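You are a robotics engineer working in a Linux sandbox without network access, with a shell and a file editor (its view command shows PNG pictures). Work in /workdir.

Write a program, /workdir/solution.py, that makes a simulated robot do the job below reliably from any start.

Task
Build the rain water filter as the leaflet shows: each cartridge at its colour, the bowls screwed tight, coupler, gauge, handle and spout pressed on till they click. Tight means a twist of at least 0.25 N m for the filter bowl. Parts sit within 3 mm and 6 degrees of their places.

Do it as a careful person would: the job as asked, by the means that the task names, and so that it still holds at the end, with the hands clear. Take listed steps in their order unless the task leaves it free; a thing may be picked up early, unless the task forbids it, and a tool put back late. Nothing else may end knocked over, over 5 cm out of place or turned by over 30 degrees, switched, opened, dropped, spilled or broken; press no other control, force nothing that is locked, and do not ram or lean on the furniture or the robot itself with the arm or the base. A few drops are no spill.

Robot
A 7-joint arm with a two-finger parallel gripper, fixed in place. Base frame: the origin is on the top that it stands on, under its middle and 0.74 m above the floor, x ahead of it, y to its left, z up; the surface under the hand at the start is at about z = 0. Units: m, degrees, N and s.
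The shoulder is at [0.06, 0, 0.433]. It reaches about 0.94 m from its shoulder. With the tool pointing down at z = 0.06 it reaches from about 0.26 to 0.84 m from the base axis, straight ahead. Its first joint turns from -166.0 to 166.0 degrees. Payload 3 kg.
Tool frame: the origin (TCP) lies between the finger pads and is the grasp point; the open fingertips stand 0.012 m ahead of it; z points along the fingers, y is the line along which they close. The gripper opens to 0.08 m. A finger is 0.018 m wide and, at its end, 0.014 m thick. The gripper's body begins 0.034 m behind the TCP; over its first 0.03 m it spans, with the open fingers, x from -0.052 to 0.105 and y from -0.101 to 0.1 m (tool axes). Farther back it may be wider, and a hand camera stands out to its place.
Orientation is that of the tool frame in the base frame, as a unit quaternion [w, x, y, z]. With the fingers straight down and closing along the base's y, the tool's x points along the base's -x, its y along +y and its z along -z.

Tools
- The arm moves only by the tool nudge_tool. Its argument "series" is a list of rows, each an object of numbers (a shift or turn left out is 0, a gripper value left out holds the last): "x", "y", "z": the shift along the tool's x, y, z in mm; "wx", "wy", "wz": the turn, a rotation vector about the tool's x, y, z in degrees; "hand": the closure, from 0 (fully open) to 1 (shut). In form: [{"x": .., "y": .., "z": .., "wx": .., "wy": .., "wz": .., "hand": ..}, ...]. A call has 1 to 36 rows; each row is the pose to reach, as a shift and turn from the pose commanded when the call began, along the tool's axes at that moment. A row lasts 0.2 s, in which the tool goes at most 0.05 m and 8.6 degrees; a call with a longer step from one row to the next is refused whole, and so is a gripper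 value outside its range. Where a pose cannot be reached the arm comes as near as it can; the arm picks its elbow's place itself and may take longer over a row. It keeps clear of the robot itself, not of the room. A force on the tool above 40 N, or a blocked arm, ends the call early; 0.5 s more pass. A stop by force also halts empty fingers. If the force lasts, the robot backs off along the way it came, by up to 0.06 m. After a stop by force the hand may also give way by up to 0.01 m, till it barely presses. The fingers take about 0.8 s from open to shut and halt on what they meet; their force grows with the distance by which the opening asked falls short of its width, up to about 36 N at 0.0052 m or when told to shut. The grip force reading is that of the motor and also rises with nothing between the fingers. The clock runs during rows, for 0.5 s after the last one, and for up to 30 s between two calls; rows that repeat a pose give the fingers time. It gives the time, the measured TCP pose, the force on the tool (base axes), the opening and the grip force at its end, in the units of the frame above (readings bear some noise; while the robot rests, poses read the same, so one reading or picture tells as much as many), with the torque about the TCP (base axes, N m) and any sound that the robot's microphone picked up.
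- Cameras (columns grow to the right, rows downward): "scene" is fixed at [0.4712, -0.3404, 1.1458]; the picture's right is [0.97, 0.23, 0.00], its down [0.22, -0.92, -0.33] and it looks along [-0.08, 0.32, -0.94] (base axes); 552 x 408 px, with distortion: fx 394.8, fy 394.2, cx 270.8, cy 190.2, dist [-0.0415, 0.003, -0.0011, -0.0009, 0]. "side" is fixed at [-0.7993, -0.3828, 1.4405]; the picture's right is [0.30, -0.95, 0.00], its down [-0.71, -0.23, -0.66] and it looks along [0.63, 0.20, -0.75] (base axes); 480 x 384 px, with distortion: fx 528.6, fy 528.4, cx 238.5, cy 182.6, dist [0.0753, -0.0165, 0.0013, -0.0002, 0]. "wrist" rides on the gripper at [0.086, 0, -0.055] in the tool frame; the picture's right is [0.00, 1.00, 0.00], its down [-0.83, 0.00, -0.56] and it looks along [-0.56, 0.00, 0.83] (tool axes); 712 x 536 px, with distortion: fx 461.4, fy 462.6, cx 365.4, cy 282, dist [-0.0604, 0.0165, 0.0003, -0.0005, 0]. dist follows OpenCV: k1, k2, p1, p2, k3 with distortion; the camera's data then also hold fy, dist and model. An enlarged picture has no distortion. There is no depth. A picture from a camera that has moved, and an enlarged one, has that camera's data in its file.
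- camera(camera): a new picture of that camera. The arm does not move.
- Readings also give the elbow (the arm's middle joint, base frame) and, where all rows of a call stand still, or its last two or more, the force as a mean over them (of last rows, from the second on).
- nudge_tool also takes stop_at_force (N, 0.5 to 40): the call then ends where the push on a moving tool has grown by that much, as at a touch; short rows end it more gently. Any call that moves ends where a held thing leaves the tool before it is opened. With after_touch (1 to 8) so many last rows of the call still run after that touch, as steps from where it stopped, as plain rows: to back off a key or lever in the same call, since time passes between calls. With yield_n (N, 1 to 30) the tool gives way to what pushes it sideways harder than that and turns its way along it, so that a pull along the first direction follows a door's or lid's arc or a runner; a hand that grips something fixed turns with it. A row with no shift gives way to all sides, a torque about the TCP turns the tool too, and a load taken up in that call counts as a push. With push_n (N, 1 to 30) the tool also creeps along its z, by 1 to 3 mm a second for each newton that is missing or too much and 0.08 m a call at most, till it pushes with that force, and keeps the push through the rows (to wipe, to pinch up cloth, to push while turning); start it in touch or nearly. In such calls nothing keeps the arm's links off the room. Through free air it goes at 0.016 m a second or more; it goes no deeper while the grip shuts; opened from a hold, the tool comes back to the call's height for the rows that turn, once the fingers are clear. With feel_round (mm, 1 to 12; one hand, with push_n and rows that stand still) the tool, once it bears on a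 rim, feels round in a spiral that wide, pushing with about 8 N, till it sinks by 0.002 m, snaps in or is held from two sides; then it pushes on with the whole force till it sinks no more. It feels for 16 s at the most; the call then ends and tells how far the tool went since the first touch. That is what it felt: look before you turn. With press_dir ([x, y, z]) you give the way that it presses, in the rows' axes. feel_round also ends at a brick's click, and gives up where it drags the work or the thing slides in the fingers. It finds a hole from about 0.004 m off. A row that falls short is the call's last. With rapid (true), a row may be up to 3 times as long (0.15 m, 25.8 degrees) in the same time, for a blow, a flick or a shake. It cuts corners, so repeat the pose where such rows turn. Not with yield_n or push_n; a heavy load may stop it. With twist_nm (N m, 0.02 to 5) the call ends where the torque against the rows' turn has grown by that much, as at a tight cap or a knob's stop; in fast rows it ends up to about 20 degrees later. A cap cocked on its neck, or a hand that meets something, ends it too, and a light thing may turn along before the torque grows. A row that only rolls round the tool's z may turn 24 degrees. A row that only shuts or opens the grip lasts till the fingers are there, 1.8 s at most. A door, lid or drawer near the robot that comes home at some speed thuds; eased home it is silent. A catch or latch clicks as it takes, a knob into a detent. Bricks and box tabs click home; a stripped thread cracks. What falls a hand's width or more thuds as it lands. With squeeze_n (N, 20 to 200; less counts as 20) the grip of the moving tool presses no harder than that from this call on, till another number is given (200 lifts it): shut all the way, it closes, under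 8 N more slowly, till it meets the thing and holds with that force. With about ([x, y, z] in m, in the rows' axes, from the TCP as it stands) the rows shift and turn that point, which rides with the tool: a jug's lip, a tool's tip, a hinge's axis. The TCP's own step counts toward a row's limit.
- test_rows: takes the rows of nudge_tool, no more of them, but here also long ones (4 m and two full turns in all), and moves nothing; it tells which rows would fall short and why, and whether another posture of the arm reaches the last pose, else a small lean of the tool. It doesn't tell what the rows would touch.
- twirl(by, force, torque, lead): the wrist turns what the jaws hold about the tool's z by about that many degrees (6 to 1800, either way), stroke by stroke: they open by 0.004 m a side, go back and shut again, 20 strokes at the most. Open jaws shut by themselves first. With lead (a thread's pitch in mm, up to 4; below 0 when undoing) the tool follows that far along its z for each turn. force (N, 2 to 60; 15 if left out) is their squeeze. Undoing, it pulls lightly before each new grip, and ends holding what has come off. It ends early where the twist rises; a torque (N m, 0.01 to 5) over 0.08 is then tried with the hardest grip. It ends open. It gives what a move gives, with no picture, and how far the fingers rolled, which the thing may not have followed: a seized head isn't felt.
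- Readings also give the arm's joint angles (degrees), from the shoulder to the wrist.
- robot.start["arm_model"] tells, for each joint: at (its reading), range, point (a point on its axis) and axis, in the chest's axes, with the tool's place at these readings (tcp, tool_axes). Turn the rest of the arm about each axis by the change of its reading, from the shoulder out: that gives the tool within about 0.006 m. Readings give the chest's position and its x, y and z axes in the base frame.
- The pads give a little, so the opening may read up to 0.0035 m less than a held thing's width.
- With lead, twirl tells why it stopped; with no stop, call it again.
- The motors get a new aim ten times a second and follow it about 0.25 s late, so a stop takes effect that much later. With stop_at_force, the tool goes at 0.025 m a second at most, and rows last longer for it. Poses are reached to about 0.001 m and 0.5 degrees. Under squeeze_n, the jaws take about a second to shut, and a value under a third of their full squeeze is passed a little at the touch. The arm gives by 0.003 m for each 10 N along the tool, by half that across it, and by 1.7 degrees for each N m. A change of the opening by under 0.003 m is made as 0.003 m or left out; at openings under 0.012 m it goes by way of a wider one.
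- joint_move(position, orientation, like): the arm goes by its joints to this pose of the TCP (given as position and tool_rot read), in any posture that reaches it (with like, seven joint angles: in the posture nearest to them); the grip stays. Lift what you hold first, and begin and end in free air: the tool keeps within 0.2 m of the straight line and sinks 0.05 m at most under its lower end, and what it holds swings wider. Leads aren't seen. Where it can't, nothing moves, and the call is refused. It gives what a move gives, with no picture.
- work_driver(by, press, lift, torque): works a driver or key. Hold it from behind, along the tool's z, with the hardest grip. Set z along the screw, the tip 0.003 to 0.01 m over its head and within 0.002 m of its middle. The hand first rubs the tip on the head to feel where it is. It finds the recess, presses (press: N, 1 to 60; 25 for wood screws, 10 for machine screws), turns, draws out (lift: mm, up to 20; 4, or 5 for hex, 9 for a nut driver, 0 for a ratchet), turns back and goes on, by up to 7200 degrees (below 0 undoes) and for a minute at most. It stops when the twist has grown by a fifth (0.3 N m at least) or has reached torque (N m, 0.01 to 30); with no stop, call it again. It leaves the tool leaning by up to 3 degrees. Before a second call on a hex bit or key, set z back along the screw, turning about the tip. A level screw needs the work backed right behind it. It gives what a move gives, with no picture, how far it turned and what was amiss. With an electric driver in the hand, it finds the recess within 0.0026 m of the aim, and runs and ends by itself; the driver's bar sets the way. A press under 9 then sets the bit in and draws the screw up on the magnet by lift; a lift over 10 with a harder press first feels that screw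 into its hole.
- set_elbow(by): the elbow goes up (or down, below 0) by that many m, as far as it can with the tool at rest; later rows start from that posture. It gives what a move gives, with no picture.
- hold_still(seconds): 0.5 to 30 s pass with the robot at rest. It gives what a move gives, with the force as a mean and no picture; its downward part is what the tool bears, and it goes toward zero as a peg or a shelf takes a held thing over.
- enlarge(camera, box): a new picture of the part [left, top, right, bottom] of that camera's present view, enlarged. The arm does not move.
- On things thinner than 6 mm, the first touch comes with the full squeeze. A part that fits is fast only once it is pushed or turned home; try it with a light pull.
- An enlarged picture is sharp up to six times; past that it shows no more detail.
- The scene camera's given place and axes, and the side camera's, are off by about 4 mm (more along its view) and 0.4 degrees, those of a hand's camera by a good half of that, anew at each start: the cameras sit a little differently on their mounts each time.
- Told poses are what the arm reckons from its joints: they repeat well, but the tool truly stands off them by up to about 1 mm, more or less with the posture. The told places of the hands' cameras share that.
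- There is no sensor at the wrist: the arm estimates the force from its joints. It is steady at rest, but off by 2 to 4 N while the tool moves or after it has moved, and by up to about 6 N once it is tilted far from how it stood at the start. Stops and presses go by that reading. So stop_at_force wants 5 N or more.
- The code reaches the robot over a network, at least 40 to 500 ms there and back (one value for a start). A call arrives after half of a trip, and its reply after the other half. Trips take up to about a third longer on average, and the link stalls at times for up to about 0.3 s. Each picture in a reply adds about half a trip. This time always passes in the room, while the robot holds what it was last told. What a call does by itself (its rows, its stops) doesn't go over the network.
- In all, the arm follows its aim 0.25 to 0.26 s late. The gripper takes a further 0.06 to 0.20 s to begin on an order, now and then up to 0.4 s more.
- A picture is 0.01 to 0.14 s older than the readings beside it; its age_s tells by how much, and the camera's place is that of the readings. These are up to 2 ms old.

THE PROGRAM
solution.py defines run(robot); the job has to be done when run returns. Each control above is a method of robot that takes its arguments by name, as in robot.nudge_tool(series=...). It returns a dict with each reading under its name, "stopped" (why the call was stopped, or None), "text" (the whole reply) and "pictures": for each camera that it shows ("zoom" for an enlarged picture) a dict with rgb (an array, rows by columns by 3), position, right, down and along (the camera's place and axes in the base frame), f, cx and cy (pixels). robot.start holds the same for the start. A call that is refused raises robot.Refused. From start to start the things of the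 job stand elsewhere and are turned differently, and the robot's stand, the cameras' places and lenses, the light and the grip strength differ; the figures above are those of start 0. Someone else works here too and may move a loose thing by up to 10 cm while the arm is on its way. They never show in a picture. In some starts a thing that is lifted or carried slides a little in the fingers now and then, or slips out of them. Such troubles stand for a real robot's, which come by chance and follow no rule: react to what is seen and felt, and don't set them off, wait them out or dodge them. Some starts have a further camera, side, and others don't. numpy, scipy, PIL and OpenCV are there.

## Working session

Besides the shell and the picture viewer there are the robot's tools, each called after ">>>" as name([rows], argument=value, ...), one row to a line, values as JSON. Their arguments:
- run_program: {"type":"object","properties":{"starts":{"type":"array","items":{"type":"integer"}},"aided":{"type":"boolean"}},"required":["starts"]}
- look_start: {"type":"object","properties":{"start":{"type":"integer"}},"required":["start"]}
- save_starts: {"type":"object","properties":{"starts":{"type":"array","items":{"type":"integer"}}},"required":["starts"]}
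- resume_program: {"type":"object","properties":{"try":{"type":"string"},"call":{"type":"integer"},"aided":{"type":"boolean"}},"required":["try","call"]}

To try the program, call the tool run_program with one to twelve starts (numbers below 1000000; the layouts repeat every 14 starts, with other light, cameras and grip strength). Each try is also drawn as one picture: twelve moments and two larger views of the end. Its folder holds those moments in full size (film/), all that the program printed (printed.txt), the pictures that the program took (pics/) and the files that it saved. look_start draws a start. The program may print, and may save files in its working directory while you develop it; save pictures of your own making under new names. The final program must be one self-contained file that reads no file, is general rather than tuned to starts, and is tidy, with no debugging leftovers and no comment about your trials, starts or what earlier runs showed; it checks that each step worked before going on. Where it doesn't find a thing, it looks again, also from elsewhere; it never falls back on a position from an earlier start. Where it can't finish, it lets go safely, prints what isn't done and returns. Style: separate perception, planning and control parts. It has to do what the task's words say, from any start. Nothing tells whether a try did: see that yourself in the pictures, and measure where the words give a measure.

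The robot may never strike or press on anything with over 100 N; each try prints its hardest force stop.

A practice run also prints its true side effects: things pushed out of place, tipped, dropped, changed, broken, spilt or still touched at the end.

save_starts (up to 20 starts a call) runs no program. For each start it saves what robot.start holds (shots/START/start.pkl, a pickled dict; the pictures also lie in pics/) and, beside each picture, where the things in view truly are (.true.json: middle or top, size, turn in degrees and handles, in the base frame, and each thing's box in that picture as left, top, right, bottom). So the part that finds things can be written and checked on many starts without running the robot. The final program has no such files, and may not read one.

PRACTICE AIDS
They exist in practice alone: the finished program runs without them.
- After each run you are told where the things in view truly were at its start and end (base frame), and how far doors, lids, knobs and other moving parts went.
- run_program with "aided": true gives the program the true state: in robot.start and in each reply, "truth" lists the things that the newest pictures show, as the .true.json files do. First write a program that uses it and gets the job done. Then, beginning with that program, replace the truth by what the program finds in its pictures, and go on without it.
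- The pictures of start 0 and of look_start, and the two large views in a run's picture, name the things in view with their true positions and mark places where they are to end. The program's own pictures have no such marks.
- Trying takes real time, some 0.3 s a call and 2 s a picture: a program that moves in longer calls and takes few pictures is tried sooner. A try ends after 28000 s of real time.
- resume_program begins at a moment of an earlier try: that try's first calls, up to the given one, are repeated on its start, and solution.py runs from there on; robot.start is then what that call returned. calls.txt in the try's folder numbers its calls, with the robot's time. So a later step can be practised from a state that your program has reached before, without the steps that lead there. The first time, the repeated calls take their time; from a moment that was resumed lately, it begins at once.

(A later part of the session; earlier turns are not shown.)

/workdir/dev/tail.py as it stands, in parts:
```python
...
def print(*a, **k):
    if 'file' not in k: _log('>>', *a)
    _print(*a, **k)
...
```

```bash
cd /workdir && cat src/i_hand.py src/j_work.py
```

```text
# ======================================================================================
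# Control: the robot's calls, the handling of one part, and the job as a whole
# ======================================================================================

class Setback(Exception):
    """A step has not gone as planned."""


class Refusal(Setback):
    """The robot has refused a call."""


class Bump(Setback):
    """The arm has met something where the air was thought to be free."""


class Hand:
    """The robot's calls, with its last readings and the sounds that it has heard."""

    GIVE_ALONG, GIVE_ACROSS = 0.0003, 0.00015  # how far the arm yields to each newton
    TOUCH, BUMP = 6.0, 11.0  # forces that end a move

    def __init__(self, robot):
        self.robot, self.reading, self.sounds = robot, robot.start, []

    def call(self, name, **arguments):
        try:
            reply = getattr(self.robot, name)(**arguments)
        except self.robot.Refused as refused:
            raise Refusal(f"{name} was refused: {refused}") from refused
        if "joint angles" in reply:
            self.reading = reply
        if reply.get("heard"):
            self.sounds.append(str(reply["heard"]))
        return reply

    @property
    def tool(self):
        return Pose.of_reading(self.reading)

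    @property
    def q(self):
        return np.array(self.reading["joint angles"], float)

    @property
    def gap(self):
        return self.reading["finger_gap"]

    @property
    def force(self):
        return np.array(self.reading["ft_force"], float)

    def heard(self, *sounds):
        return any(sound in heard for sound in sounds for heard in self.sounds)

    def rows(self, poses, origin=None):
        back = (origin or self.tool).inverse()
        return [dict(zip(("x", "y", "z", "wx", "wy", "wz"), map(float, [*(1000 * step.p), *rotation_vector(step.R)])))
                for step in (back @ pose for pose in poses)]

    def way(self, poses, length, angle=6.0):
        return [pose for start, end in zip([self.tool, *poses], poses) for pose in start.line_to(end, length, angle)]

    def can_follow(self, *poses):
        return not self.call("test_rows", series=self.rows(self.way(poses, 0.03, 15)[:36])).get("would fall short")

    def move(self, *poses, guard=BUMP, length=0.008):
        """Goes straight through some poses and stops at a rise in force; tells whether it got there."""
        way = self.way(poses, length)
        for first in range(0, len(way), 34):
            some = way[first:first + 34]
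            if self.call("nudge_tool", series=self.rows(some + some[-1:]), stop_at_force=guard)["stopped"]:
                return False
        distance, angle = self.tool.gap_to(poses[-1])
        return distance < 0.002 + guard * self.GIVE_ALONG and angle < 2.5

    def swing(self, arm, goal, halvings=2):
        """Goes to a posture by the joints, in pieces short enough for their way to be known."""
        start = self.q
        pieces = int(np.abs(goal - start)[:6].max() / 55) + 1
        for q in np.linspace(start, goal, pieces + 1)[1:]:
            pose = arm.tool(q)
            try:
                reply = self.call("joint_move", position=pose.p.tolist(), orientation=pose.quaternion(), like=q.tolist())
            except Refusal:
                if not (halvings and all(self.swing(arm, stop, halvings - 1) for stop in ((self.q + q) / 2, q))):
                    return False
            else:
                if reply["stopped"]:
                    raise Bump("the arm was stopped on its way")
        return True

    def open_to(self, gap):
        if abs(gap - self.gap) > 0.0015:
            self.call("nudge_tool", series=[{"hand": float(1 - gap / JAW_RANGE)}])

    def shut(self, squeeze=200.0):
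        self.call("nudge_tool", series=[{"hand": 1.0}] * 3, squeeze_n=squeeze)

    def give(self, force):
        """How far the arm yields to a force."""
        axis = self.tool.axis
        return self.GIVE_ACROSS * force + (self.GIVE_ALONG - self.GIVE_ACROSS) * axis * (axis @ force)

    def shift(self, by):
        """A short, slow shift of the aim, for work in touch."""
        self.call("nudge_tool", series=self.rows(self.way([self.tool.shifted(by)], 0.0011) + [self.tool.shifted(by)]))

    def press(self, free, limit, floor, done=lambda: False):
        """Presses straight down till the push stays at a limit, it is done, or the tool is at a floor.

        The force is reckoned from its reading in free air. Sideways force is given way to.
        """
        for _ in range(24):
            load, height = self.force - free, self.tool.p[2]
            if done() or height < floor:
                break
            sideways = load * (1, 1, 0) * max(1 - 3.0 / max(np.linalg.norm(load[:2]), 1e-6), 0)
            more = np.clip(limit + 1.0 - load[2], 0, 10)
            self.shift(self.give(0.7 * sideways - more * Z) if load[2] > 3 or load[2] + more > limit
                       else self.give(0.7 * sideways) - 0.002 * Z)
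            if load[2] > limit - 3 and height - self.tool.p[2] < 0.0002:
                break

    def feel_for_hole(self, push):
        """Feels round while it presses down; tells whether what it holds has sunk in or is held from two sides."""
        reply = self.call("nudge_tool", series=[{}] * 3, push_n=push, feel_round=4.0, press_dir=(-Z @ self.tool.R).tolist())
        return "sank" in (reply["stopped"] or "")

    def relax(self, free):
        """Takes the load off the tool."""
        for _ in range(3):
            if np.linalg.norm(self.force - free) > 4.0:
                self.shift(self.give(0.85 * (self.force - free)))

    def twist(self, start, axle, angle, lead=0.0, **stops):
        """Turns the aim from a pose clockwise about an upright axle, sinking by a lead each turn; tells if it was stopped."""
        arc = [start.turned(turn(Z, -part), axle).shifted(-Z * lead * part / 360) for part in steps(0, angle, 5.0)[1:]]
        return bool(self.call("nudge_tool", series=self.rows(arc, start), **stops)["stopped"])

    def picture(self):
        height, width = 536, 712
        return self.call("enlarge", camera="wrist", box=[0, 0, width, height])["pictures"]["zoom"]


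class Worker:
    """Looks at things, and picks, carries and places one part at a time."""

    def __init__(self, robot):
        self.hand, self.arm, self.scene = Hand(robot), Arm(robot.start), Scene()
        self.mount, self.cast = Pose(), (0.05, -0.005)
        self.held, self.grasp = None, None  # the part in the fingers, and how it sits there
        self.strikes = 0  # the setbacks since the fingers last shut on something
        self.way_back = []  # tool poses that lead back to free air
        self.shunned = []  # postures that have failed
        self.surprised = False  # whether the arm has met something since the table was last surveyed

    def planner(self, part=None):
        return Planner(self.arm, self.scene, part or self.held, self.shunned)

    def look(self):
        """A view from where the hand is, in which the fingers and what they hold hide what is behind them."""
        view = View(self.hand.picture(), self.mount, self.cast, [(fingers(round(1000 * self.hand.gap)), self.hand.tool)])
        if self.held:
            self.held.pose = self.hand.tool @ self.grasp.pose.inverse()
            view.hand.append(self.held.body)
        return view

    def carried(self):
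        """Points of the hand and of what it holds, in the tool's frame; also of that part should it slide down."""
        if not self.held:
            return hand_points()
        points = self.grasp.pose.inverse()(self.held.kind.shape.points(0.012))
        return np.concatenate([hand_points(), points, points[::2] - sag(self.held.kind) * self.hand.tool.R[2]])

    def go(self, posture):
        """Goes through free air to a posture."""
        planner, arrived = self.planner(), False
        try:
            for attempt in range(3):
                stops = planner.route(self.hand.q, posture, self.carried(), direct=attempt == 0)
                arrived = stops is not None and all(self.hand.swing(self.arm, stop) for stop in stops)
                if arrived or stops is None:
                    break
        except Bump:
            self.check_hold(True)
            self.way_back, self.surprised = [self.hand.tool.shifted(0.05 * Z)], True
            self.shunned.append(posture)
            self.retreat()
            raise
        self.check_hold()
        if not arrived:
            self.shunned.append(posture)
            raise Setback("no way there")

    def look_at(self, point, distance, seen_from=()):
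        """A view of a point from about a distance, unlike those from some earlier camera poses; or None."""
        for reach in (1.0, 1.25, 1.6):
            posture = self.planner().viewpoint(point, reach * distance, self.hand.q, self.carried(), seen_from)
            if posture is not None:
                with contextlib.suppress(Setback):
                    self.go(posture)
                    return self.look()
        return None

    def enter(self, station):
        """Goes to the top of a station, and makes sure that the arm can get down from there."""
        self.go(station.posture)
        self.way_back = [station.top]
        if not self.hand.can_follow(station.above if self.held else station.aside, station.tool, *station.work):
            self.shunned.append(station.posture)
            raise Setback("the arm cannot get down there")

    def advance(self, *poses):
        """Moves among the things, where nothing should be met."""
        arrived = self.hand.move(*poses)
        self.check_hold()
        if not arrived:
            self.shunned.append(self.hand.q)
            raise Setback("something is in the way")

    def retreat(self):
        """Goes back to free air. A part that holds the hand back is let go."""
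        way, start, self.way_back = self.way_back, self.hand.tool, []
        if not way or self.hand.move(*way, guard=25.0, length=0.012):
            return
        up = self.hand.tool.shifted(Z * max(way[-1].p[2] - self.hand.tool.p[2], 0.02))
        if not self.hand.move(up, guard=25.0) and self.held and self.hand.tool.p[2] < start.p[2] + 0.008:
            self.check_hold()
            self.let_go()
            self.way_back = [self.hand.tool.ahead(-0.02), up]
            self.retreat()
            raise Setback("it is held fast")

    def check_hold(self, stopped=False):
        """Makes sure that the held part is still there. After a stop the fingers get the time to close on nothing."""
        if self.held and stopped:
            self.hand.call("hold_still", seconds=1.0)
        if self.held and self.hand.gap < 0.4 * self.grasp.width:
            part, self.held = self.held, None
            self.scene.lose(part, self.hand.tool.p * (1, 1, 0))
            raise Setback("it has slipped out of the fingers")

    def sight(self, part, station, views):
        """The station for the part as some views show it, the newest last."""
        views = [view for view in views if self.scene.shows(view, part)]
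        if not views:
            return station
        pose = self.scene.find_again(views, part, len(views) == 1)
        if pose is None:
            self.scene.lose(part, part.centre)
            raise Setback("it is not where it was")
        part.pose = pose
        pose = part.kind.nearest(pose, station.pose)
        distance, angle = pose.gap_to(station.pose)
        tool, grasp = pose @ station.grasp.pose, station.grasp
        if distance > 0.012 or angle > 12 or (distance > 0.002 and np.isinf(self.planner(part).hand_costs(
                tool.R[None], tool.p[None], grasp.opening, min(grasp.slack, PICK_SLACK))[0])):
            raise Setback("it lies otherwise than it seemed")
        return station.at(pose)

    def grip(self, part, station):
        """Shuts the fingers on the part, which they centre between them."""
        grasp = station.grasp
        self.hand.shut()
        if not 0.7 * grasp.width - 0.001 < self.hand.gap < grasp.width + 0.003:
            gap = self.hand.gap
            self.hand.open_to(grasp.opening)
            self.shunned.append(self.hand.q)
            raise Setback(f"the fingers closed to {1000 * gap:.0f} mm")
        off = station.tool.inverse()(self.hand.tool.p)
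        self.held, self.grasp, self.strikes = part, grasp.moved_to(grasp.pose @ Pose(off * (1, 0, 1))), 0

    def pick(self, part, station):
        """Takes the part and lifts it to free air."""
        grasp = station.grasp
        self.hand.open_to(grasp.opening)
        if not any(self.scene.in_sight(pose @ CAMERA, part) for pose in (station.top, station.aside.shifted(0.04 * Z))):
            view = self.look_at(part.centre, 0.25)
            station = self.sight(part, station, [view] if view else [])
        self.enter(station)
        first = self.look()
        station = self.sight(part, station, [first])
        tips = station.aside(fingers(round(1000 * grasp.opening)).corners)[:, 2].min()
        clear = np.clip(part.pose(part.kind.shape.corners)[:, 2].max() + 0.012 - tips, 0.03, station.rise)
        self.advance(station.top, station.aside.shifted(clear * Z))
        station = self.sight(part, station, [first, self.look()])
        self.way_back = [station.aside, station.top]
        if grasp.slack:
            self.advance(station.aside.shifted(clear * Z), station.tool.shifted(0.005 * Z))
            if not self.hand.move(station.tool.shifted(-0.0005 * Z), guard=Hand.TOUCH, length=0.001):
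                self.hand.shift(0.0003 * Z)
        else:
            self.advance(station.aside.shifted(clear * Z), station.aside, station.tool)
        self.grip(part, station)
        self.scene.note_socket(part)
        part.fixed, self.way_back = False, [station.above, station.top]
        self.hand.move(station.tool.shifted(0.022 * Z), guard=32.0)
        self.retreat()
        self.check_hold()

    def look_at_held(self):
        """A view, from which the held part's place in the fingers is brought up to date."""
        view, tool, part = self.look(), self.hand.tool, self.held
        view.hand.pop()
        fit = fit_held(view, part, tool)
        if fit.support > Scene.LIKELY:
            part.pose = fit.pose
            self.grasp = self.grasp.moved_to(fit.pose.inverse() @ tool)
        view.hand.append(part.body)
        return view

    def hover(self, station, height, locate):
        """Brings the held part to a height over its goal, which views locate; returns the station as corrected."""
        self.enter(station)
        views, planned = [], station
        for attempt in range(5):
            views.append(self.look_at_held())
            goal = self.held.kind.nearest(locate(views[-2:]), planned.pose)
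            station = planned.at(goal, self.grasp.in_line_with(planned.grasp, self.held.kind))
            distance, angle = station.tool.gap_to(planned.tool)
            if distance > 0.015 or angle > 10:
                raise Setback("it has shifted in the fingers")
            aim = station.tool.shifted(Z * min(height, station.rise))
            self.way_back = [station.above, station.top]
            distance, angle = self.hand.tool.gap_to(aim)
            self.advance(*[station.above] * (attempt == 0), aim)
            if attempt and distance < 0.0015 and angle < 1.2:
                break
        return station

    def let_go(self, opening=None):
        part, self.held = self.held, None
        part.pose = self.hand.tool @ self.grasp.pose.inverse()
        self.hand.open_to(opening or self.grasp.opening)

    def release(self, station, opening=None):
        """Lets go of the held part where it is, and goes back to free air."""
        self.let_go(opening)
        aside = self.hand.tool.ahead(-station.back)
        self.way_back = [aside, aside.shifted(Z * station.rise)]
        self.retreat()

    def lower(self, station, height, locate):
        """Lowers the held part from a height over its goal till it touches.

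        Returns the station as corrected, the force in free air, and how far the part may have slid down unseen:
        of a bowl, the camera sees little but the sides.
        """
        unseen = (self.held.kind is BOWL) * abs(station.pose.axis[2]) * sag(BOWL)
        station = self.hover(station, height + unseen, locate)
        free = self.hand.force
        self.hand.sounds.clear()
        self.hand.move(station.tool.shifted(-0.003 * Z), guard=Hand.TOUCH, length=0.001 + unseen / 40)
        self.check_hold()
        return station, free, unseen

    def put_down(self, station):
        """Sets the held part on the table, or into its hole. One that touches early has to be looked for afterwards."""
        part, depth = self.held, max(self.scene.level(station.pose.p[None])[0] - station.pose.p[2], 0.0)
        station, free, unseen = self.lower(station, depth + 0.015, lambda views: station.pose)
        if depth > 0.008 and self.hand.tool.p[2] > station.tool.p[2] + 0.006:
            self.hand.feel_for_hole(8.0)
        self.hand.relax(free)
        early = self.hand.tool.p[2] - station.tool.p[2]
        if early > 0.006 + (depth < 0.008) * sag(part.kind):
            self.surprised = True
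            raise Setback("the place for it is taken")
        self.release(station)
        part.pose = station.pose
        if part.kind.leans(part.pose) or early > 0.006 + unseen:
            self.scene.lose(part, part.centre)

    def lay_down(self):
        """Lowers the held part right where the hand is, till it meets something, and lets it go."""
        part, start = self.held, self.hand.tool
        self.way_back = [start]
        self.hand.move(start.shifted(-Z * start.p[2]), guard=Hand.TOUCH)
        self.let_go()
        self.scene.lose(part, part.centre * (1, 1, 0))
        self.retreat()

    def rake(self, part, station):
        """Cages a small part in the bore of the held coupler and draws it along the station's work."""
        def locate(views):
            fit = self.scene.fit_resting(views, part.kind, part.pose, (part, self.held))
            part.pose = fit.pose if fit.support > Scene.SURE else part.pose
            return station.pose.shifted(part.centre - centre)

        centre = part.centre
        entry = self.hover(station, 0.0, locate)
        way = [entry.tool.shifted(pose.p - station.tool.p) for pose in station.work]
        way_in, way_out = way[:len(way) // 2], way[len(way) // 2:]
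        for pose in way_in:
            self.way_back.insert(0, self.hand.tool)
            self.advance(pose)
        if not self.hand.move(way_out[0], guard=Hand.TOUCH, length=0.001):
            way_out = [pose.shifted(Z * (self.hand.tool.p[2] + 0.0005 - pose.p[2])) for pose in way_out]
        self.hand.move(*way_out[1:], length=0.004)
        drawn = (self.hand.tool.p - way_out[0].p) * (1, 1, 0)
        part.pose, part.doubtful = part.pose.shifted(drawn - RAKE_PLAY * unit(drawn)), True
        left = way_in[:int(np.argmin([pose.gap_to(self.hand.tool)[0] for pose in way_out[::-1]]))]
        self.way_back = [self.hand.tool.shifted(Z * (RAKE_ABOVE + RAKE_BELOW)), *left[::-1], entry.tool, entry.above]
        self.retreat()
        self.check_hold()

    def push(self, part, station):
        """Pushes a loose part along the station's work with the shut fingers. It has to be looked for afterwards."""
        self.hand.open_to(0.0)
        self.enter(station)
        self.way_back = [station.aside, station.top]
        self.advance(station.aside.shifted(0.01 * Z))
        self.hand.move(station.aside, station.tool, guard=Hand.TOUCH, length=0.002)
        self.hand.move(*station.work[-1:], length=0.004)
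        self.scene.lose(part, self.hand.tool.p * (1, 1, 0))
        back = self.hand.tool.shifted(0.006 * unit(station.tool.p - station.work[-1].p))
        self.way_back = [back, back.shifted(Z * station.rise)]
        self.retreat()

    def come_to(self, station, kind, locate, height=0.0):
        """Brings the open hand to a height over a station at the manifold; returns the station as corrected."""
        self.hand.open_to(station.grasp.opening)
        self.enter(station)
        station = station.at(kind.nearest(locate([self.look()]), station.pose))
        self.way_back = [station.aside, station.top]
        self.advance(station.top, station.aside.shifted(height * Z), station.tool.shifted(height * Z))
        return station

    def clicked(self):
        return self.hand.heard("snap", "click")

    def drive_home(self, seat, home, free):
        """Presses till the tool is at a height, with a click if the seat has one; tells whether that came about."""
        done = False
        for push in seat.pushes:
            if not done:
                self.hand.press(free, push, home - 0.006, lambda: self.clicked() and self.hand.tool.p[2] < home + 0.001)
                done = self.clicked() if seat.clicks else self.hand.tool.p[2] < home + 0.002
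        self.hand.relax(free)
        return done

    def insert(self, seat, station, locate):
        """Sets the held part into its seat and presses it home; tells whether it is felt or heard to be there."""
        depth = seat.depth - seat.proud
        station, free, unseen = self.lower(station, depth + 0.008, locate)
        hand, home = self.hand, station.tool.p[2]
        entered = home + depth - 0.0025
        if hand.tool.p[2] > entered:
            hand.press(free, min(seat.pushes[0], 10.0), entered)
        if hand.tool.p[2] > entered and not self.clicked():
            sank = hand.feel_for_hole(max(0.8 * seat.pushes[0], 8.0))
            self.check_hold()
            self.look_at_held()
            off = self.held.pose.p - station.pose.p
            high = off[2] > depth + sank * unseen - 0.002 and hand.tool.p[2] > entered + 0.0005
            if not self.clicked() and (high or np.linalg.norm(off[:2]) > 0.005):
                hand.relax(free)
                raise Setback("it does not go in")
        done = self.drive_home(seat, home, free)
        if seat.clicks and not done:
            raise Setback("it does not click")
        self.release(station)
        return done

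    def press_again(self, seat, part, station, locate):
        """Grips a part that may sit high in its seat and presses it hard; tells whether it is felt or heard to be home."""
        station = self.come_to(station, part.kind, locate)
        self.grip(part, station)
        free = self.hand.force
        self.hand.sounds.clear()
        self.hand.press(free, seat.pushes[-1], station.tool.p[2] - seat.depth, self.clicked)
        self.hand.relax(free)
        self.release(station)
        return self.clicked() or not seat.clicks

    def hang_seal(self, station, locate):
        """Sets the held seal on top of its boss, and lets it go so that it hangs round the boss."""
        station, free, _ = self.lower(station, 0.026, locate)
        if self.hand.tool.p[2] > station.tool.p[2] + 0.005:
            raise Setback("it does not get down to the boss")
        self.hand.relax(free)
        self.release(station, 0.009)

    def press_seal(self, seat, station, locate):
        """Slides a seal down its boss with the fingertips; tells whether they got down to its seat."""
        station = self.come_to(station, SEAL, locate, seat.depth + 0.006)
        free = self.hand.force
        self.hand.move(station.tool.shifted(-0.001 * Z), guard=Hand.TOUCH, length=0.001)
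        done = self.drive_home(seat, station.tool.p[2], free)
        self.way_back = [station.above, station.top]
        self.retreat()
        return done

    def tighten(self, axle):
        """Turns the gripped bowl on by single degrees; tells whether it then stands against a firm twist."""
        self.hand.shut()
        for _ in range(14):
            self.hand.twist(self.hand.tool, axle, 1.2)
            if self.hand.reading["torque"][2] > TIGHT:
                return True
        return False

    def screw(self, station, locate):
        """Turns a bowl down its thread with a light grip, stroke by stroke; tells whether it has come tight."""
        hand, stroke, tight = self.hand, 15 * len(station.work), False
        station = self.come_to(station, BOWL, locate)
        axle = station.pose.p
        for _ in range(1400 // stroke):
            if hand.tool.gap_to(station.tool)[0] > 0.0008:
                self.advance(station.tool)
            hand.shut(20.0)
            if abs(hand.gap - station.grasp.width) > 0.004:
                hand.open_to(station.grasp.opening)
                raise Setback("the fingers do not find the bowl")
            tight = hand.twist(station.tool, axle, stroke, THREAD_PITCH, twist_nm=0.5) and self.tighten(axle)
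            angle = station.tool.gap_to(hand.tool)[1]
            hand.open_to(station.grasp.opening)
            hand.twist(station.tool.turned(turn(Z, -angle), axle), axle, -angle, THREAD_PITCH)
            if tight:
                break
        self.retreat()
        return tight
```

```bash
cd /workdir && ls runs/039_start72 | grep -v state_ | head -20; sed -n 1,80p runs/039_start72/log.txt | cut -c1-160; cat runs/039_start72/printed.txt | tail -5; ls runs/039_start72/*.txt runs/039_start72/*.json 2>/dev/null
```

```text
calls.pkl
calls.txt
film
film.png
log.txt
looks.pkl
pics
printed.txt
solution.py
   0    0 ===== survey [113 MB]
  40   81 calibrate [-0.2  1.3 -1.4] [ 0.1  0.1 -0. ] manifold [ 0.2147  0.1203 -0.    ] 90.02
  40   89 study bowl [ 88. 567.  29.] doubt False shade 0.00
  40   89 study bowl [-32. 405.  29.] doubt False shade 0.00
  40  105 study seal [348. 174.  18.] doubt False shade 0.00
  40  105 study seal [332.  80.  18.] doubt False shade 0.00
  40  105 study seal [364. 267.  18.] doubt False shade 0.00
  40  110 study coupler [ 197. -228.   61.] doubt False shade 0.00
  40  124 study plug [408. -76.  13.] doubt False shade 0.00
  40  124 study plug [ 141. -165.   14.] doubt False shade 0.00
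  40  124 study plug [  59. -336.   28.] doubt False shade 0.00
  40  133 study cartridge [321. 373.  45.] doubt True shade 0.39
  40  133 study cartridge [ 26. 282.  46.] doubt True shade -0.80
  40  133 study cartridge [254. 528.  44.] doubt True shade -0.27
  40  139 study gauge [ 128. -282.   27.] doubt True shade 0.00
  40  148 study handle [ 120. -343.   40.] doubt False shade 0.00
  40  161 study strainer [ 400. -227.   13.] doubt True shade 0.00
  40  164 study bowl [346. 573.  29.] doubt False shade 0.00
  40  171 study spout [ 178. -381.   86.] doubt True shade 0.00
  40  171 find_parts missing []
  45  192 find_again cartridge [321.8 373.2  -0.2] d [ 1.   0.2 -0.4] tilt 0
  45  192 study cartridge [322. 373.  45.] doubt False shade 0.17
  47  196 find_again cartridge [ 26.3 281.8  -1.1] d [ 0.1 -0.5 -1.6] tilt 0
  47  196 study cartridge [ 26. 282.  44.] doubt False shade -0.79
  49  199 find_again cartridge [254.4 526.7  -0.4] d [ 0.2 -0.9  0.1] tilt 0
  49  199 study cartridge [254. 527.  45.] doubt False shade -0.30
  55  206 find_again gauge [ 129.  -282.7    9.3] d [ 0.7 -0.6  0.9] tilt 0
  55  207 study gauge [ 129. -283.   28.] doubt False shade 0.00
  55  207 find_again spout [ 182.8 -350.7    7.5] d [1.  3.3 0.4] tilt 3
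  55  207 study spout [ 179. -381.   85.] doubt False shade 0.00
  58  210 find_again strainer [ 400.9 -227.2   -0.1] d [ 0.6 -0.3  0.5] tilt 0
  58  210 study strainer [ 401. -227.   14.] doubt False shade 0.00
  58  210 ===== clearing [723 MB]
  62  225 enter cost 0.5 tilt 30 w 29 pitch 30 p [ 199. -231.   64.] q [ -68.    6.    7.  159.    3.   45. -177.]
  63  226 find_again coupler [ 198.3 -229.1   24.8] d [ 0.8 -1.1  0.3] tilt 0
  65  229 find_again coupler [ 198.3 -229.3   24.9] d [ 0.1 -0.1  0.1] tilt 0
  67  232 shut gap 31.2 force 40.5
  72  240 enter cost 1.3 tilt 30 w 29 pitch 30 p [ 240. -165.   74.] q [ -79.    3.   33.  164.    7.   43. -173.]
  73  243 fit_held coupler 0.75 d [0.5 0.3 1.1] [-0.   0.1 -0. ]
  75  251 fit_held coupler 0.75 d [-1.1 -0.8 -0.9] [-0.  -0.9  0.1]
  86  277 enter cost 0.4 tilt 29 w 29 pitch 29 p [ 361. -403.   40.] q [ -53.   32.   -1.  113.    4.   64. -177.]
  87  279 fit_held coupler 0.73 d [ 1.  -0.7 -0.3] [ 0.2  0.9 -0. ]
  89  287 fit_held coupler 0.81 d [-0.8  0.7  0.1] [-0.1 -1.   0. ]
  91  291 fit_held coupler 0.80 d [ 0.1 -0.1  0.4] [-0. -0.  0.]
  93  296 nudge_tool STOP stopped in row 19: the force on the tool changed by as much as was ask None F [0.0, 0.8, 2.4] p [0.3614, -0.4031, 0.0406]
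 100  304 find_again plug [ 236.  -163.2    0.4] d [-0.8  1.   0.3] tilt 0
 100  304 study plug [ 236. -163.   14.] doubt False shade 0.00
 100  309 ===== seal 3 [723 MB]
 105  315 enter cost 1.0 tilt 15 w 5 pitch 15 p [352.  62.  30.] q [ -36.    5.   47.  164.  -32.   27. -193.]
 106  316 find_again seal [332.8  80.7  15.9] d [0.9 0.5 0.2] tilt 0
 108  320 find_again seal [332.7  80.6  15.7] d [-0.1 -0.  -0.2] tilt 0
 111  325 shut gap 3.2 force 40.8
 114  334 refused joint_move it found no way there; nothing moved
 118  341 refused joint_move it found no way there; nothing moved
 119  342 refused joint_move it found no way there; nothing moved
 122  345 refused joint_move it found no way there; nothing moved
 125  349 refused joint_move it found no way there; nothing moved
 126  349 refused joint_move it found no way there; nothing moved
 131  357 enter cost 1.8 tilt 15 w 5 pitch 15 p [226.   1.  72.] q [ -5.  17.  21. 158. 154. -23.  11.]
 132  359 fit_held seal 0.73 d [-1.3 -0.3 -0.6] [ 2.9 -1.6 -0.7]
 132  359 correction manifold [ 0.51 -0.15 -0.11] [0.03 0.16 0.04]
 134  365 fit_held seal 0.70 d [-0.5 -0.4  0.5] [ 0.2  0.3 -0.1]
 134  365 correction manifold [ 0.6  -0.2  -0.14] [-0.    0.27  0.07]
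 136  373 nudge_tool STOP stopped in row 31: the force on the tool changed by as much as was ask None F [-1.7, -1.9, 5.2] p [0.2283, 0.0022, 0.073]
 139  377 correction manifold [ 0.34 -0.18 -0.03] [ 0.07  0.15 -0.01]
 139  377 height_at seal 12.6
 143  380 enter cost 2.5 tilt 15 w 52 pitch 15 p [209.  24.  58.] q [-16.  18.  34. 159. 156. -22.  27.]
 144  381 correction manifold [ 0.69 -0.21 -0.03] [0.06 0.21 0.03]
 146  385 nudge_tool STOP stopped in row 13: the force on the tool changed by as much as was ask None F [1.3, -0.5, 4.4] p [0.2111, 0.0231, 0.0716]
 155  397 press limit 30.0 load [ 0.5  4.1 30.8] over floor 5.9
 159  405 correction manifold [ 0.64 -0.29 -0.18] [0.05 0.2  0.03]
 159  405 height_at seal -0.5
 159  405 ===== seal 2 [723 MB]
 165  411 enter cost 0.3 tilt 0 w 5 pitch 0 p [361. 197.  28.] q [ 33.   8.   0. 162.  -0.  10.  63.]
 166  412 find_again seal [350.9 172.2  15.9] d [ 2.8 -1.6  0. ] tilt 0
 168  415 find_again seal [350.8 171.8  15.6] d [-0.1 -0.4 -0.2] tilt 0
 171  419 shut gap 4.4 force 40.8
 177  431 refused joint_move it found no way there; nothing moved
 181  437 enter cost 1.6 tilt 0 w 5 pitch 0 p [222.  94.  70.] q [ 11.   9.  30. 164. 154. -10.  51.]
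 182  438 fit_held seal 0.81 d [-0.1  0.  -0.2] [ 0.1  0.1 -0. ]
plug 3: it lies otherwise than it seemed
plug 3: it lies otherwise than it seemed
plug 2: it is not where it was
The filter is built.
runs/039_start72/calls.txt
runs/039_start72/log.txt
runs/039_start72/printed.txt
```

```bash
cd /workdir && cat src/k_job.py
```

```text
class Job(Worker):
    """Surveys the table, and builds the parts in as the leaflet orders."""

    TRIES = 12  # setbacks that one seat may have
    SEEN_HOME = 0.004  # a part that is seen to sit higher than this is not home

    def __init__(self, robot):
        super().__init__(robot)
        self.labels = {}  # the shade of the colour label at each cartridge's seat
        self.begun, self.built = {}, {}  # the parts that are in their seats, and those that are known to be home
        self.felt = set()  # the seats at which the part was felt or heard to go home
        self.setbacks = collections.Counter()

    def sweep(self, radius=0.5, height=0.78, bearings=(-105, -70, -35, 0, 35, 70, 105)):
        """Views straight down from high up, all round the robot's front."""
        views = []
        for angle in sorted(bearings, reverse=self.hand.q[0] > 0):
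            out = heading(angle)
            camera = Pose(self.arm.shoulder * (1, 1, 0) + radius * out + height * Z, np.column_stack([np.cross(out, Z), -out, -Z]))
            posture, cost = self.planner().best_posture([camera @ CAMERA.inverse()])
            with contextlib.suppress(Setback):
                if cost < 2.0:
                    self.go(posture)
                    views.append(self.look())
        return views

    def views_of(self, points, distance):
        """Views of some points, each from another side."""
        views = []
        for point in points:
            view = self.look_at(point, distance, [view.pose for view in views])
            views += [view] if view else []
        return views

    def survey(self):
        self.hand.call("nudge_tool", series=self.hand.rows(self.hand.way([self.hand.tool.shifted(0.12 * Z)], 0.03)))
        views = self.sweep()
        self.cast = colour_cast(views)
        for view in views:
            view.adjust(self.mount, self.cast)
        if not self.scene.find_furniture(views):
            views += self.sweep(0.42, 0.7, (-120, -85, -50, -15, 15, 50, 85, 120))
            if not self.scene.find_furniture(views):
                raise Setback("the manifold, the rack, the block of fittings or the leaflet is not to be seen")
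        near = self.views_of([self.scene.manifold.pose((x, 0, DECK)) for x in (0.1, -0.1, 0.05, -0.05, 0.0)], 0.3)
        near += self.views_of([self.scene.of(HOLDER)[0].centre] * 2, 0.33)
        self.mount = self.scene.calibrate(near, views)
        self.labels = dict(zip(CARTRIDGE_SEATS, self.scene.label_shades(near)))
        self.scene.find_parts(views + near)
        self.search()

    def confirm(self):
        """Looks from near by at the parts that far views have left in doubt, and drops those that are not there."""
        for part in [thing for thing in self.scene.things if thing.doubtful]:
            view = self.look_at(part.centre, 0.27, part.seen_from[-3:]) if part.doubtful else None
            part.seen_from += [view.pose] if view else []
            for thing in [thing for thing in self.scene.things if view and thing.doubtful]:
                if thing is part or (self.scene.in_sight(view.pose, thing) and view.pixel_size(thing.centre) < 0.0008):
                    self.scene.confirm(view, thing)

    def search_about(self, place, distances):
        views = []
        for distance in distances:
            view = self.look_at(place, distance, [view.pose for view in views]) if self.scene.missing() else None
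            if view:
                views.append(view)
                self.scene.refresh(views)
        self.confirm()

    def search(self):
        """Looks for the parts that are missing: about where they were lost, then from high up, then place by place."""
        if self.surprised:
            self.surprised = False
            self.scene.refresh(self.sweep())
        if self.held and self.scene.missing():
            self.set_aside()
        self.confirm()
        while self.scene.lost_at:
            self.search_about(self.scene.lost_at.pop(), (0.36, 0.42))
        if self.scene.missing():
            self.scene.refresh(self.sweep())
            self.confirm()
        places = np.array([self.arm.shoulder * (1, 1, 0) + radius * heading(angle)
                           for radius, step in ((0.25, 45), (0.5, 30), (0.75, 22)) for angle in range(-135, 136, step)])
        for place in places[self.scene.on_table(places, 0.0)]:
            self.search_about(place, (0.42,))

    def place_of(self, seat):
        place = self.scene.manifold.pose @ seat.pose
        return swivelled(SPOUT, place) if seat.kind is SPOUT else place

    def goal_of(self, seat):
        """The pose in which a part is let go at its seat."""
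        return self.place_of(seat).shifted(Z * seat.proud)

    def locator(self, seat, pose):
        """What tells from views where a pose at a seat lies."""
        under = self.built[CARTRIDGE_SEATS[PLUG_SEATS.index(seat)]] if seat.kind is PLUG else self.scene.manifold
        return lambda views: self.scene.correction(views, under, pose.p, self.held) @ pose

    def part_for(self, seat):
        """The loose part for a seat: the cartridge of its colour, or else the one that is nearest."""
        if seat.kind in self.scene.missing() or self.surprised:
            self.search()
        elif not self.held:
            self.confirm()
        loose = [thing for thing in self.scene.of(seat.kind) if not thing.fixed]
        if not loose or (seat.kind is CARTRIDGE and CARTRIDGE in self.scene.missing()):
            raise Setback("it is not to be found")
        if seat.kind is CARTRIDGE:
            seats = sorted((other for other in self.labels if other not in self.built), key=self.labels.get)
            return sorted(loose, key=lambda thing: thing.shade)[seats.index(seat)]
        if self.held in loose:
            return self.held
        loose.sort(key=lambda thing: np.linalg.norm(thing.centre - self.place_of(seat).p))
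        return loose[self.setbacks[seat] // 3 % len(loose)]

    def set_aside(self):
        """Puts the held part on the table; after many setbacks with it, by touch alone."""
        station = self.planner().put_down(self.grasp)
        if station is None:
            raise Setback("there is no way to put it down")
        if self.strikes > 3:
            self.go(station.posture)
            self.lay_down()
        else:
            self.put_down(station)

    def draw_out(self, part, seat):
        """Draws a small part that the hand cannot get at into the open; tells whether there was a way to."""
        for rake in [rake for rake in self.scene.of(COUPLER) if not rake.fixed and part.kind in (PLUG, STRAINER)]:
            transfer = self.planner(part).raking(self.goal_of(seat), rake)
            if transfer:
                self.pick(rake, transfer.pick)
                self.rake(part, transfer.place)
                self.set_aside()
                return True
        return False

    def move_away(self, part, point, limit):
        """Moves a loose part away from a point, if that costs less than a limit; tells whether it has."""
        transfer = self.planner(part).out_of_the_way(point, limit)
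        if transfer:
            self.pick(part, transfer.pick)
            self.put_down(transfer.place)
        return transfer is not None

    def push_out(self, part, seat=None):
        """Pushes a part that the hand cannot take into the open; tells whether there was a way to."""
        station = self.planner(part).pushing(seat and self.goal_of(seat))
        if station:
            self.push(part, station)
        return station is not None

    def make_room(self, part, seat):
        """Moves away one of the loose parts that keep the hand from another; tells whether there was one."""
        def free_without(others):
            planner = Planner(self.arm, self.scene, part, self.shunned, others)
            return planner.next_transfer(self.goal_of(seat))[0] or planner.pushing(self.goal_of(seat))

        near = [other for other in self.scene.things if other.kind in PARTS and not other.fixed and other is not part
                and np.linalg.norm(other.centre - part.centre) < 0.14 + other.kind.shape.size]
        if not (near and free_without(near)):
            return False
        for other in sorted(near, key=lambda other: -np.linalg.norm((other.centre - part.centre)[:2])):
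            fewer = [one for one in near if one is not other]
            near = fewer if fewer and free_without(fewer) else near
        return any(self.move_away(other, part.centre, 10.0) for other in near)

    def hemmed_in(self):
        """The small parts that would be hard to get at by the time of their turn, each with a seat; the outer ones first."""
        found = []
        for seat, before in ((PLUG_SEATS[1], CARTRIDGE_SEATS), (STRAINER_SEAT, BOWL_SEATS)):
            later = self.scene.with_things([Thing(other.kind, self.place_of(other), True) for other in before])
            found += [(part, seat) for part in self.scene.of(seat.kind)
                      if Planner(self.arm, later, part).next_transfer(self.goal_of(seat))[1] > 5.0]
        return sorted(found, key=lambda pair: -np.linalg.norm((pair[0].centre - self.arm.shoulder)[:2]))

    def clear_pockets(self):
        """Moves the parts that are hemmed in to the open table, while the manifold is still bare."""
        moved = []
        for _ in range(8):
            if self.held:
                self.set_aside()
            self.search()
            found = [(part, seat) for part, seat in self.hemmed_in() if part not in moved]
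            part = next((part for part, _ in found if self.move_away(part, part.centre, 6.0)), None)
            moved.append(part)
            if part is None and not any(self.draw_out(*pair) for pair in found):
                break

    def bring(self, seat):
        """Gets the part for a seat into the fingers, by way of the table if need be; returns the station at the seat."""
        goal = self.goal_of(seat)
        for _ in range(5):
            part = self.part_for(seat)
            if self.held:
                station = self.held is part and self.grasp.inserts and self.planner().reach([self.grasp], part.kind.alike(goal))
                if station and station.cost < 7 and self.strikes % 4 < 3:
                    return station
                self.set_aside()
                continue
            transfer, _ = self.planner(part).next_transfer(goal)
            if transfer:
                self.pick(part, transfer.pick)
                if np.linalg.norm(transfer.place.pose.p - goal.p) < 1e-6:
                    return transfer.place
                self.put_down(transfer.place)
            elif not (self.push_out(part, seat) or self.make_room(part, seat) or self.draw_out(part, seat) or self.push_out(part)):
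                part.doubtful = True
                del self.shunned[:len(self.shunned) // 2 + 1]
                raise Setback("the hand cannot get at it")
        raise Setback("it does not come upright")

    def is_home(self, seat):
        """Whether the part in a seat was felt or heard to go home, and is seen there. It is lost if no view shows it."""
        part, place, views, heights = self.begun[seat], self.place_of(seat), [], []
        for attempt in range(3):
            view = self.look_at(part.centre, 0.22, [view.pose for view in views]) if attempt else self.look()
            views += [view] if view else []
            height = view and self.scene.height_at(view, part, place, seat.depth)
            heights += [] if height is None else [max(height, 0.0)]
            if heights and (min(heights) < self.SEEN_HOME or seat not in self.felt):
                break
        if not heights:
            self.felt.discard(seat)
            self.scene.lose(self.begun.pop(seat), part.centre)
            raise Setback("it is not at its seat")
        part.pose = place.shifted(Z * min(heights))
        return seat in self.felt and min(heights) < self.SEEN_HOME

    def set_in(self, seat):
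        """Brings a part to its seat; tells whether that has made it fast, as far as the hand can feel or hear."""
        station = self.bring(seat)
        part, locate = self.held, self.locator(seat, self.goal_of(seat))
        try:
            if seat.kind is SEAL:
                self.hang_seal(station, locate)
                return False
            return self.insert(seat, station, locate) and seat.kind is not BOWL
        finally:
            if self.held is None and part in self.scene.things:
                part.pose, part.fixed, self.begun[seat] = self.goal_of(seat), True, part

    def make_fast(self, seat):
        """Presses or screws home the part that sits in a seat; tells whether the hand felt or heard it get there."""
        part, place = self.begun[seat], self.place_of(seat)
        planner = self.planner(part)
        if seat.kind is SEAL:
            station = planner.reach(SEAL_PRESSES, SEAL.alike(place))
        elif seat.kind is BOWL:
            station = planner.screwing(place)
        else:
            station = planner.reach([grasp for grasp in grasps(part.kind) if grasp.inserts], part.kind.alike(part.pose))
        if station is None:
            raise Setback("the hand cannot get at it in its seat")
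        locate = self.locator(seat, station.pose)
        self.shunned.append(station.posture)
        if seat.kind is SEAL:
            return self.press_seal(seat, station, locate)
        return self.screw(station, locate) if seat.kind is BOWL else self.press_again(seat, part, station, locate)

    def note_seated(self):
        """Counts the loose parts that have come to sit in a seat of theirs as set in."""
        for seat, part in itertools.product(self.open_step(), self.scene.things):
            if part.kind is seat.kind and not part.fixed and part is not self.held and seat not in self.begun:
                place = self.place_of(seat)
                pose = part.kind.nearest(part.pose, place)
                off = pose.p - place.p
                if np.linalg.norm(off[:2]) < 0.005 and abs(off[2]) < seat.depth + 0.02 and pose.axis[2] > 0.98:
                    part.pose, part.fixed, self.begun[seat] = pose, True, part

    def build(self, seat):
        """Builds a part in at a seat. One that will not go home is taken out and set in anew."""
        if seat not in self.begun and (seat.kind in self.scene.missing() or self.surprised):
            self.search()
        self.note_seated()
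        if seat in self.begun and seat not in self.felt and seat.kind is not SEAL and self.setbacks[seat] % 3 == 2:
            self.begun.pop(seat).fixed = False
        if seat not in self.begun and self.set_in(seat):
            self.felt.add(seat)
        if not self.is_home(seat):
            if self.held:
                self.set_aside()
            if self.make_fast(seat):
                self.felt.add(seat)
            if not self.is_home(seat):
                raise Setback("it is not yet home")
        self.built[seat] = self.begun.pop(seat)
        self.built[seat].pose = self.place_of(seat)

    def open_seats(self):
        return [seat for step in LEAFLET for seat in step if seat not in self.built]

    def open_step(self):
        """The seats that are still open in the leaflet's first step that has any."""
        step = next(step for step in LEAFLET if any(seat not in self.built for seat in step))
        return [seat for seat in step if seat not in self.built]

    def next_seat(self):
        """The seat to do now: of the bosses, those near the robot first. One with many setbacks has to wait."""
        seats = self.open_step()
        if seats[0].kind in (SEAL, CARTRIDGE, PLUG, BOWL):
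            seats.sort(key=lambda seat: np.linalg.norm((self.place_of(seat).p - self.arm.shoulder)[:2]))
        return min(seats, key=lambda seat: self.setbacks[seat] // 5)

    def attempt(self, name, action, *arguments):
        """Tries a step; after a setback the hand is back in free air."""
        try:
            action(*arguments)
            return True
        except Setback as setback:
            print(f"{name}: {setback}")
            self.strikes += 1
            with contextlib.suppress(Setback):
                self.retreat()
                self.check_hold()
            return False

    def work(self):
        if not self.labels:
            if not any(self.attempt("survey", self.survey) for _ in range(3)):
                return
            any(self.attempt("clearing", self.clear_pockets) for _ in range(4))
        while self.open_seats():
            seat = self.next_seat()
            if self.attempt(seat.name, self.build, seat):
                self.shunned.clear()
            else:
                self.setbacks[seat] += 1
                if self.setbacks[seat] >= self.TRIES:
                    break

    def finish(self):
        """Puts down what is still held, leaves the hand clear, and tells what is not done."""
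        for _ in range(3):
            if self.held:
                self.attempt("putting down", self.set_aside)
        if self.held:
            self.attempt("letting go", self.lay_down)
        self.attempt("withdrawing", self.retreat)
        undone = [seat.name for seat in self.open_seats()]
        print("Not done: " + ", ".join(undone) if undone else "The filter is built.")


def run(robot):
    job = Job(robot)
    try:
        job.work()
    finally:
        job.finish()
```

```bash
cd /workdir && cat dev/calls.py; cat > /tmp/tight.py <<'EOF'
import pickle,sys,glob,numpy as np
exec(open('dev/calls.py').read().split('run=')[0]) if False else None
def stream(run):
    out=[]
    with open(f'runs/{run}/calls.pkl','rb') as f:
        while True:
            try: out.append(pickle.load(f))
            except EOFError: break
    return out
for run in sys.argv[1:]:
    cs=stream(run)
    for i,c in enumerate(cs):
        name,kw,rep=c[-3:]
        if name=='nudge_tool' and 'twist_nm' in kw and rep.get('stopped'):
            print(run,i,'stop',rep['stopped'][:22],'T',np.round(rep['torque'][2],2), 'p', np.round(np.array(rep['position'])*1000))
            s=''
            for j in range(i+1,i+18):
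                n,k,r=cs[j][-3:]
                if n!='nudge_tool':break
                s+=f" [{r['ft_force'][2]:.0f},{r['torque'][2]:.2f}{'!' if r['stopped'] else ''}]"
                if 'hand' in k['series'][0] and k['series'][0]['hand']<0.5:break
            print('    ',s)
EOF
python /tmp/tight.py 039_start70 039_start71 039_start72 039_start76 039_start78 039_start80
```

```text
import pickle,sys,numpy as np
np.set_printoptions(suppress=True,linewidth=200,precision=1)
f=open(f'/workdir/runs/{sys.argv[1]}/calls.pkl','rb'); a,b=int(sys.argv[2]),int(sys.argv[3])
while True:
    try: n,name,kw,r=pickle.load(f)
    except EOFError: break
    if a<=n<=b and 'position' in r:
        k={x:y for x,y in kw.items() if x not in('series','position','orientation','like')}
        last=kw.get('series',[{}])[-1]
        print(n,name[:5],len(kw.get('series',[])),'t%.1f'%r.get('time_s',0),{x:round(y,1) for x,y in last.items() if abs(y)>.05},k,'p',np.array(r['position'])*1000,'F',np.array(r['ft_force']),'T',np.round(r['torque'],2).tolist(),'gap %.1f'%(r['finger_gap']*1000),(r['stopped'] or '')[:int(sys.argv[4]) if len(sys.argv)>4 else 30],r.get('heard') or '')
039_start70 458 stop stopped in row 15: the T 0.16 p [312.   7. 157.]
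      [1,0.20] [-0,0.17] [1,0.26] [1,0.20] [1,0.25] [-0,0.25] [1,0.17] [0,0.25] [1,0.26] [0,0.23] [-0,0.22] [-1,0.28] [1,0.23] [2,0.27] [-1,0.15] [-0,0.13]
039_start70 503 stop stopped in row 20: the T -0.23 p [310.   8. 157.]
      [0,-0.18] [-1,0.30] [0,1.03] [-0,0.15]
039_start70 576 stop stopped in row 4: the  T -0.25 p [379.  74. 159.]
      [1,0.01] [2,0.17] [3,0.58] [0,1.20] [1,-0.07]
039_start70 654 stop stopped in row 3: the  T -0.07 p [446. 141. 158.]
      [0,0.00] [0,-0.14] [-1,0.39] [0,0.25] [-1,0.88] [-1,0.01]
039_start71 443 stop stopped in row 16: the T -0.15 p [214. 225. 158.]
      [1,0.07] [13,0.34] [-14,1.00] [-0,0.03]
039_start71 535 stop stopped in row 3: the  T -0.06 p [215. 319. 158.]
      [-1,0.46] [0,0.55] [-1,1.27] [-1,0.22]
039_start71 605 stop stopped in row 5: the  T -0.04 p [216. 415. 158.]
      [-0,-0.31] [-0,0.51] [0,0.79] [1,0.16]
039_start72 618 stop stopped in row 3: the  T -0.65 p [217.  26. 158.]
      [-0,-0.33] [6,0.09] [2,0.64] [2,0.81] [2,0.01]
039_start72 715 stop stopped in row 3: the  T -0.22 p [216. 120. 158.]
      [24,-0.98] [1,-0.88!] [-34,0.71!] [-34,-0.63!] [16,-0.80!] [33,0.45!] [-31,-0.21!] [-30,-0.53!] [10,0.81!] [0,0.06!]
039_start72 814 stop stopped in row 16: the T -0.41 p [216. 215. 157.]
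      [3,-0.18] [3,0.23] [3,0.69] [6,0.86] [3,0.05]
039_start76 585 stop stopped in row 15: the T -0.44 p [311.   7. 157.]
      [2,-0.25] [1,0.27] [1,0.91] [0,-0.07]
039_start76 653 stop stopped in row 3: the  T 0.03 p [379.  75. 158.]
      [0,0.04] [-1,-0.04] [-1,-0.16] [-1,0.11] [-1,0.35] [-1,0.51] [-2,0.75] [-1,0.32] [-2,0.66] [-2,0.62] [-2,0.94] [-1,-0.02]
039_start76 753 stop stopped in row 3: the  T -0.26 p [446. 141. 158.]
      [-2,0.38] [-2,0.85] [-2,-0.10]
039_start78 517 stop stopped in row 15: the T -0.33 p [311.   7. 157.]
      [-0,-0.45] [-0,0.30] [1,0.85] [1,-0.03]
039_start78 584 stop stopped in row 4: the  T -0.21 p [378.  74. 158.]
      [-2,-0.40] [-2,0.59] [-2,0.83] [-1,-0.04]
039_start78 689 stop stopped in row 29: the T -0.09 p [445. 141. 157.]
      [-1,-0.11] [0,0.73] [1,1.01] [-0,-0.01]
039_start80 448 stop stopped in row 3: the  T -0.4 p [ 375. -215.  158.]
      [3,-0.02] [0,0.27] [1,0.77] [0,-0.06]
039_start80 540 stop stopped in row 2: the  T -0.49 p [ 470. -215.  158.]
      [0,0.13] [0,0.69] [-1,0.96] [-1,0.02]
039_start80 615 stop stopped in row 3: the  T -0.28 p [ 564. -216.  157.]
      [2,0.51] [-0,0.67] [-0,0.27] [2,0.84] [-0,-0.17]
```

```bash
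cd /workdir && cat > /tmp/tight2.py <<'EOF'
import pickle,sys,glob,numpy as np,os
np.set_printoptions(suppress=True,linewidth=200,precision=0)
def stream(run):
    out=[]
    with open(f'{run}/calls.pkl','rb') as f:
        while True:
            try: out.append(pickle.load(f))
            except Exception: break
    return out
for run in sorted(glob.glob('runs/03[6-9]_*')):
    if not os.path.exists(run+'/calls.pkl'): continue
    cs=stream(run)
    for i,c in enumerate(cs):
        name,kw,rep=c[-3:]
        if name=='nudge_tool' and 'twist_nm' in kw and rep.get('stopped'):
            F=[];T=[]
            for j in range(i+1,min(i+18,len(cs))):
                n,k,r=cs[j][-3:]
                if n!='nudge_tool':break
                if 'hand' in k['series'][0] and k['series'][0]['hand']<0.5:break
                F.append(r['ft_force'][2]);T.append(r['torque'][2])
            if F and np.abs(F).max()>5: print(run[5:],i,np.array(rep['joint angles']),'maxF %.0f'%np.abs(F).max(),'n',len(F),np.round(T,1).tolist())
EOF
python /tmp/tight2.py; python dev/calls.py 039_start72 716 727 200 | cut -c1-20,100-330
```

```text
036_start45 619 [-15.  21.  43. 162. 138. -24.  34.] maxF 6 n 5 [0.5, 0.0, 0.4, 0.1, 1.3]
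036_start45 721 [  0.  10.  57. 169. 122. -10.  50.] maxF 28 n 15 [0.2, 0.1, 0.1, 0.0, 0.1, 0.1, 0.0, 0.3, 0.5, 0.6, 0.2, 0.7, 0.5, 0.0, 0.5]
036_start45 740 [ -1.  10.  59. 170. 119. -10.  45.] maxF 29 n 4 [0.7, -0.2, 0.7, 1.0]
036_start49 525 [-25.  21.  40. 159. 152. -22.  40.] maxF 6 n 3 [-0.6, 0.2, 1.2]
036_start49 611 [ 12.  10.  42. 166. 133.  -9.  77.] maxF 18 n 4 [-0.2, 0.3, -0.1, 1.2]
037_start45 733 [-12.  20.  43. 163. 134. -24.  33.] maxF 6 n 2 [0.4, 0.9]
037_start45 813 [  9.  10.  48. 168. 128.  -9.  73.] maxF 31 n 15 [0.1, 0.1, 0.0, 0.3, 0.1, 0.2, 0.3, 0.2, 0.1, 0.2, 0.2, 0.2, 0.3, 0.1, 0.1]
037_start45 849 [  6.  10.  51. 168. 125.  -9.  61.] maxF 22 n 4 [-0.2, 0.4, 0.6, 1.2]
038_start59 630 [-13.  20.  43. 162. 136. -24.  34.] maxF 12 n 7 [-0.1, 0.4, 0.4, 0.7, 0.2, 0.7, 1.0]
038_start59 846 [ 21.  20.  46. 154. 129. -19. -46.] maxF 10 n 4 [0.2, 0.4, 0.6, 1.1]
038_start63 639 [  3.  10.  53. 168. 125. -10.  60.] maxF 26 n 4 [0.1, 0.4, 0.0, 1.0]
038_start65 558 [-13.  20.  43. 162. 136. -24.  34.] maxF 10 n 3 [-0.2, 0.4, 0.9]
038_start65 693 [  32.   19.   32.  160.  129.  -25. -166.] maxF 13 n 7 [0.5, 0.3, 0.7, 0.6, 0.6, 0.7, 0.9]
038_start68 1804 [-34.  18.  49. 157. 127. -18.   8.] maxF 13 n 3 [0.4, 0.5, 1.0]
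038_start69 659 [-13.  20.  43. 163. 136. -24.  33.] maxF 10 n 13 [0.2, -0.2, 0.0, 0.7, 0.4, 0.4, 0.4, 0.5, 0.1, 0.6, 0.6, 0.7, 1.0]
038_start69 767 [  5.  10.  52. 168. 124. -10.  60.] maxF 7 n 3 [-0.3, -0.4, 1.0]
039_start71 443 [  96.   23.  -53.  154. -123.  -22. -148.] maxF 14 n 3 [0.1, 0.3, 1.0]
039_start72 618 [-14.  20.  43. 162. 137. -24.  33.] maxF 6 n 4 [-0.3, 0.1, 0.6, 0.8]
039_start72 715 [  2.  11.  54. 168. 124. -11.  58.] maxF 34 n 9 [-1.0, -0.9, 0.7, -0.6, -0.8, 0.4, -0.2, -0.5, 0.8]
039_start72 814 [ 26.   7.  20. 161.  20.  40.  13.] maxF 6 n 4 [-0.2, 0.2, 0.7, 0.9]
716 nudge 16 t1470.7 T [-0.45, -0.57, -0.22] gap 57.3 stopped in row 3: the torque grew by the amount asked; the commanded pose is now the measured one 
717 nudge 3 t1471.9 0.93, 0.7, -0.98] gap 57.3  
718 nudge 1 t1473.0 ap 57.3 stopped in row 1: the force on the tool passed its limit at 40 N (the readings are from after the stop); the commanded pose is now the measured one 
719 nudge 1 t1474.2 1] gap 57.3 stopped in row 1: the force on the tool passed its limit at 43 N (the readings are from after the stop); the commanded pose is now the measured one 
720 nudge 1 t1476.5 ] gap 57.3 stopped in row 1: the force on the tool passed its limit at 43 N (the readings are from after the stop); the commanded pose is now the measured one 
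721 nudge 1 t1477.9 p 57.3 stopped in row 1: the force on the tool passed its limit at 43 N (the readings are from after the stop); the commanded pose is now the measured one 
722 nudge 1 t1479.6 ap 57.3 stopped in row 1: the force on the tool passed its limit at 45 N (the readings are from after the stop); the commanded pose is now the measured one 
723 nudge 1 t1482.7 1] gap 57.3 stopped in row 1: the force on the tool passed its limit at 43 N (the readings are from after the stop); the commanded pose is now the measured one 
724 nudge 1 t1484.9 53] gap 57.3 stopped in row 1: the force on the tool passed its limit at 45 N (the readings are from after the stop); the commanded pose is now the measured one 
725 nudge 1 t1486.5  57.3 stopped in row 1: the force on the tool passed its limit at 42 N (the readings are from after the stop); the commanded pose is now the measured one 
726 nudge 1 t1488.0  gap 67.3 stopped in row 1: the force on the tool passed its limit at 45 N (the readings are from after the stop); the commanded pose is now the measured one 
727 nudge 2 t1489.0  0.17, -0.16] gap 58.1  
```

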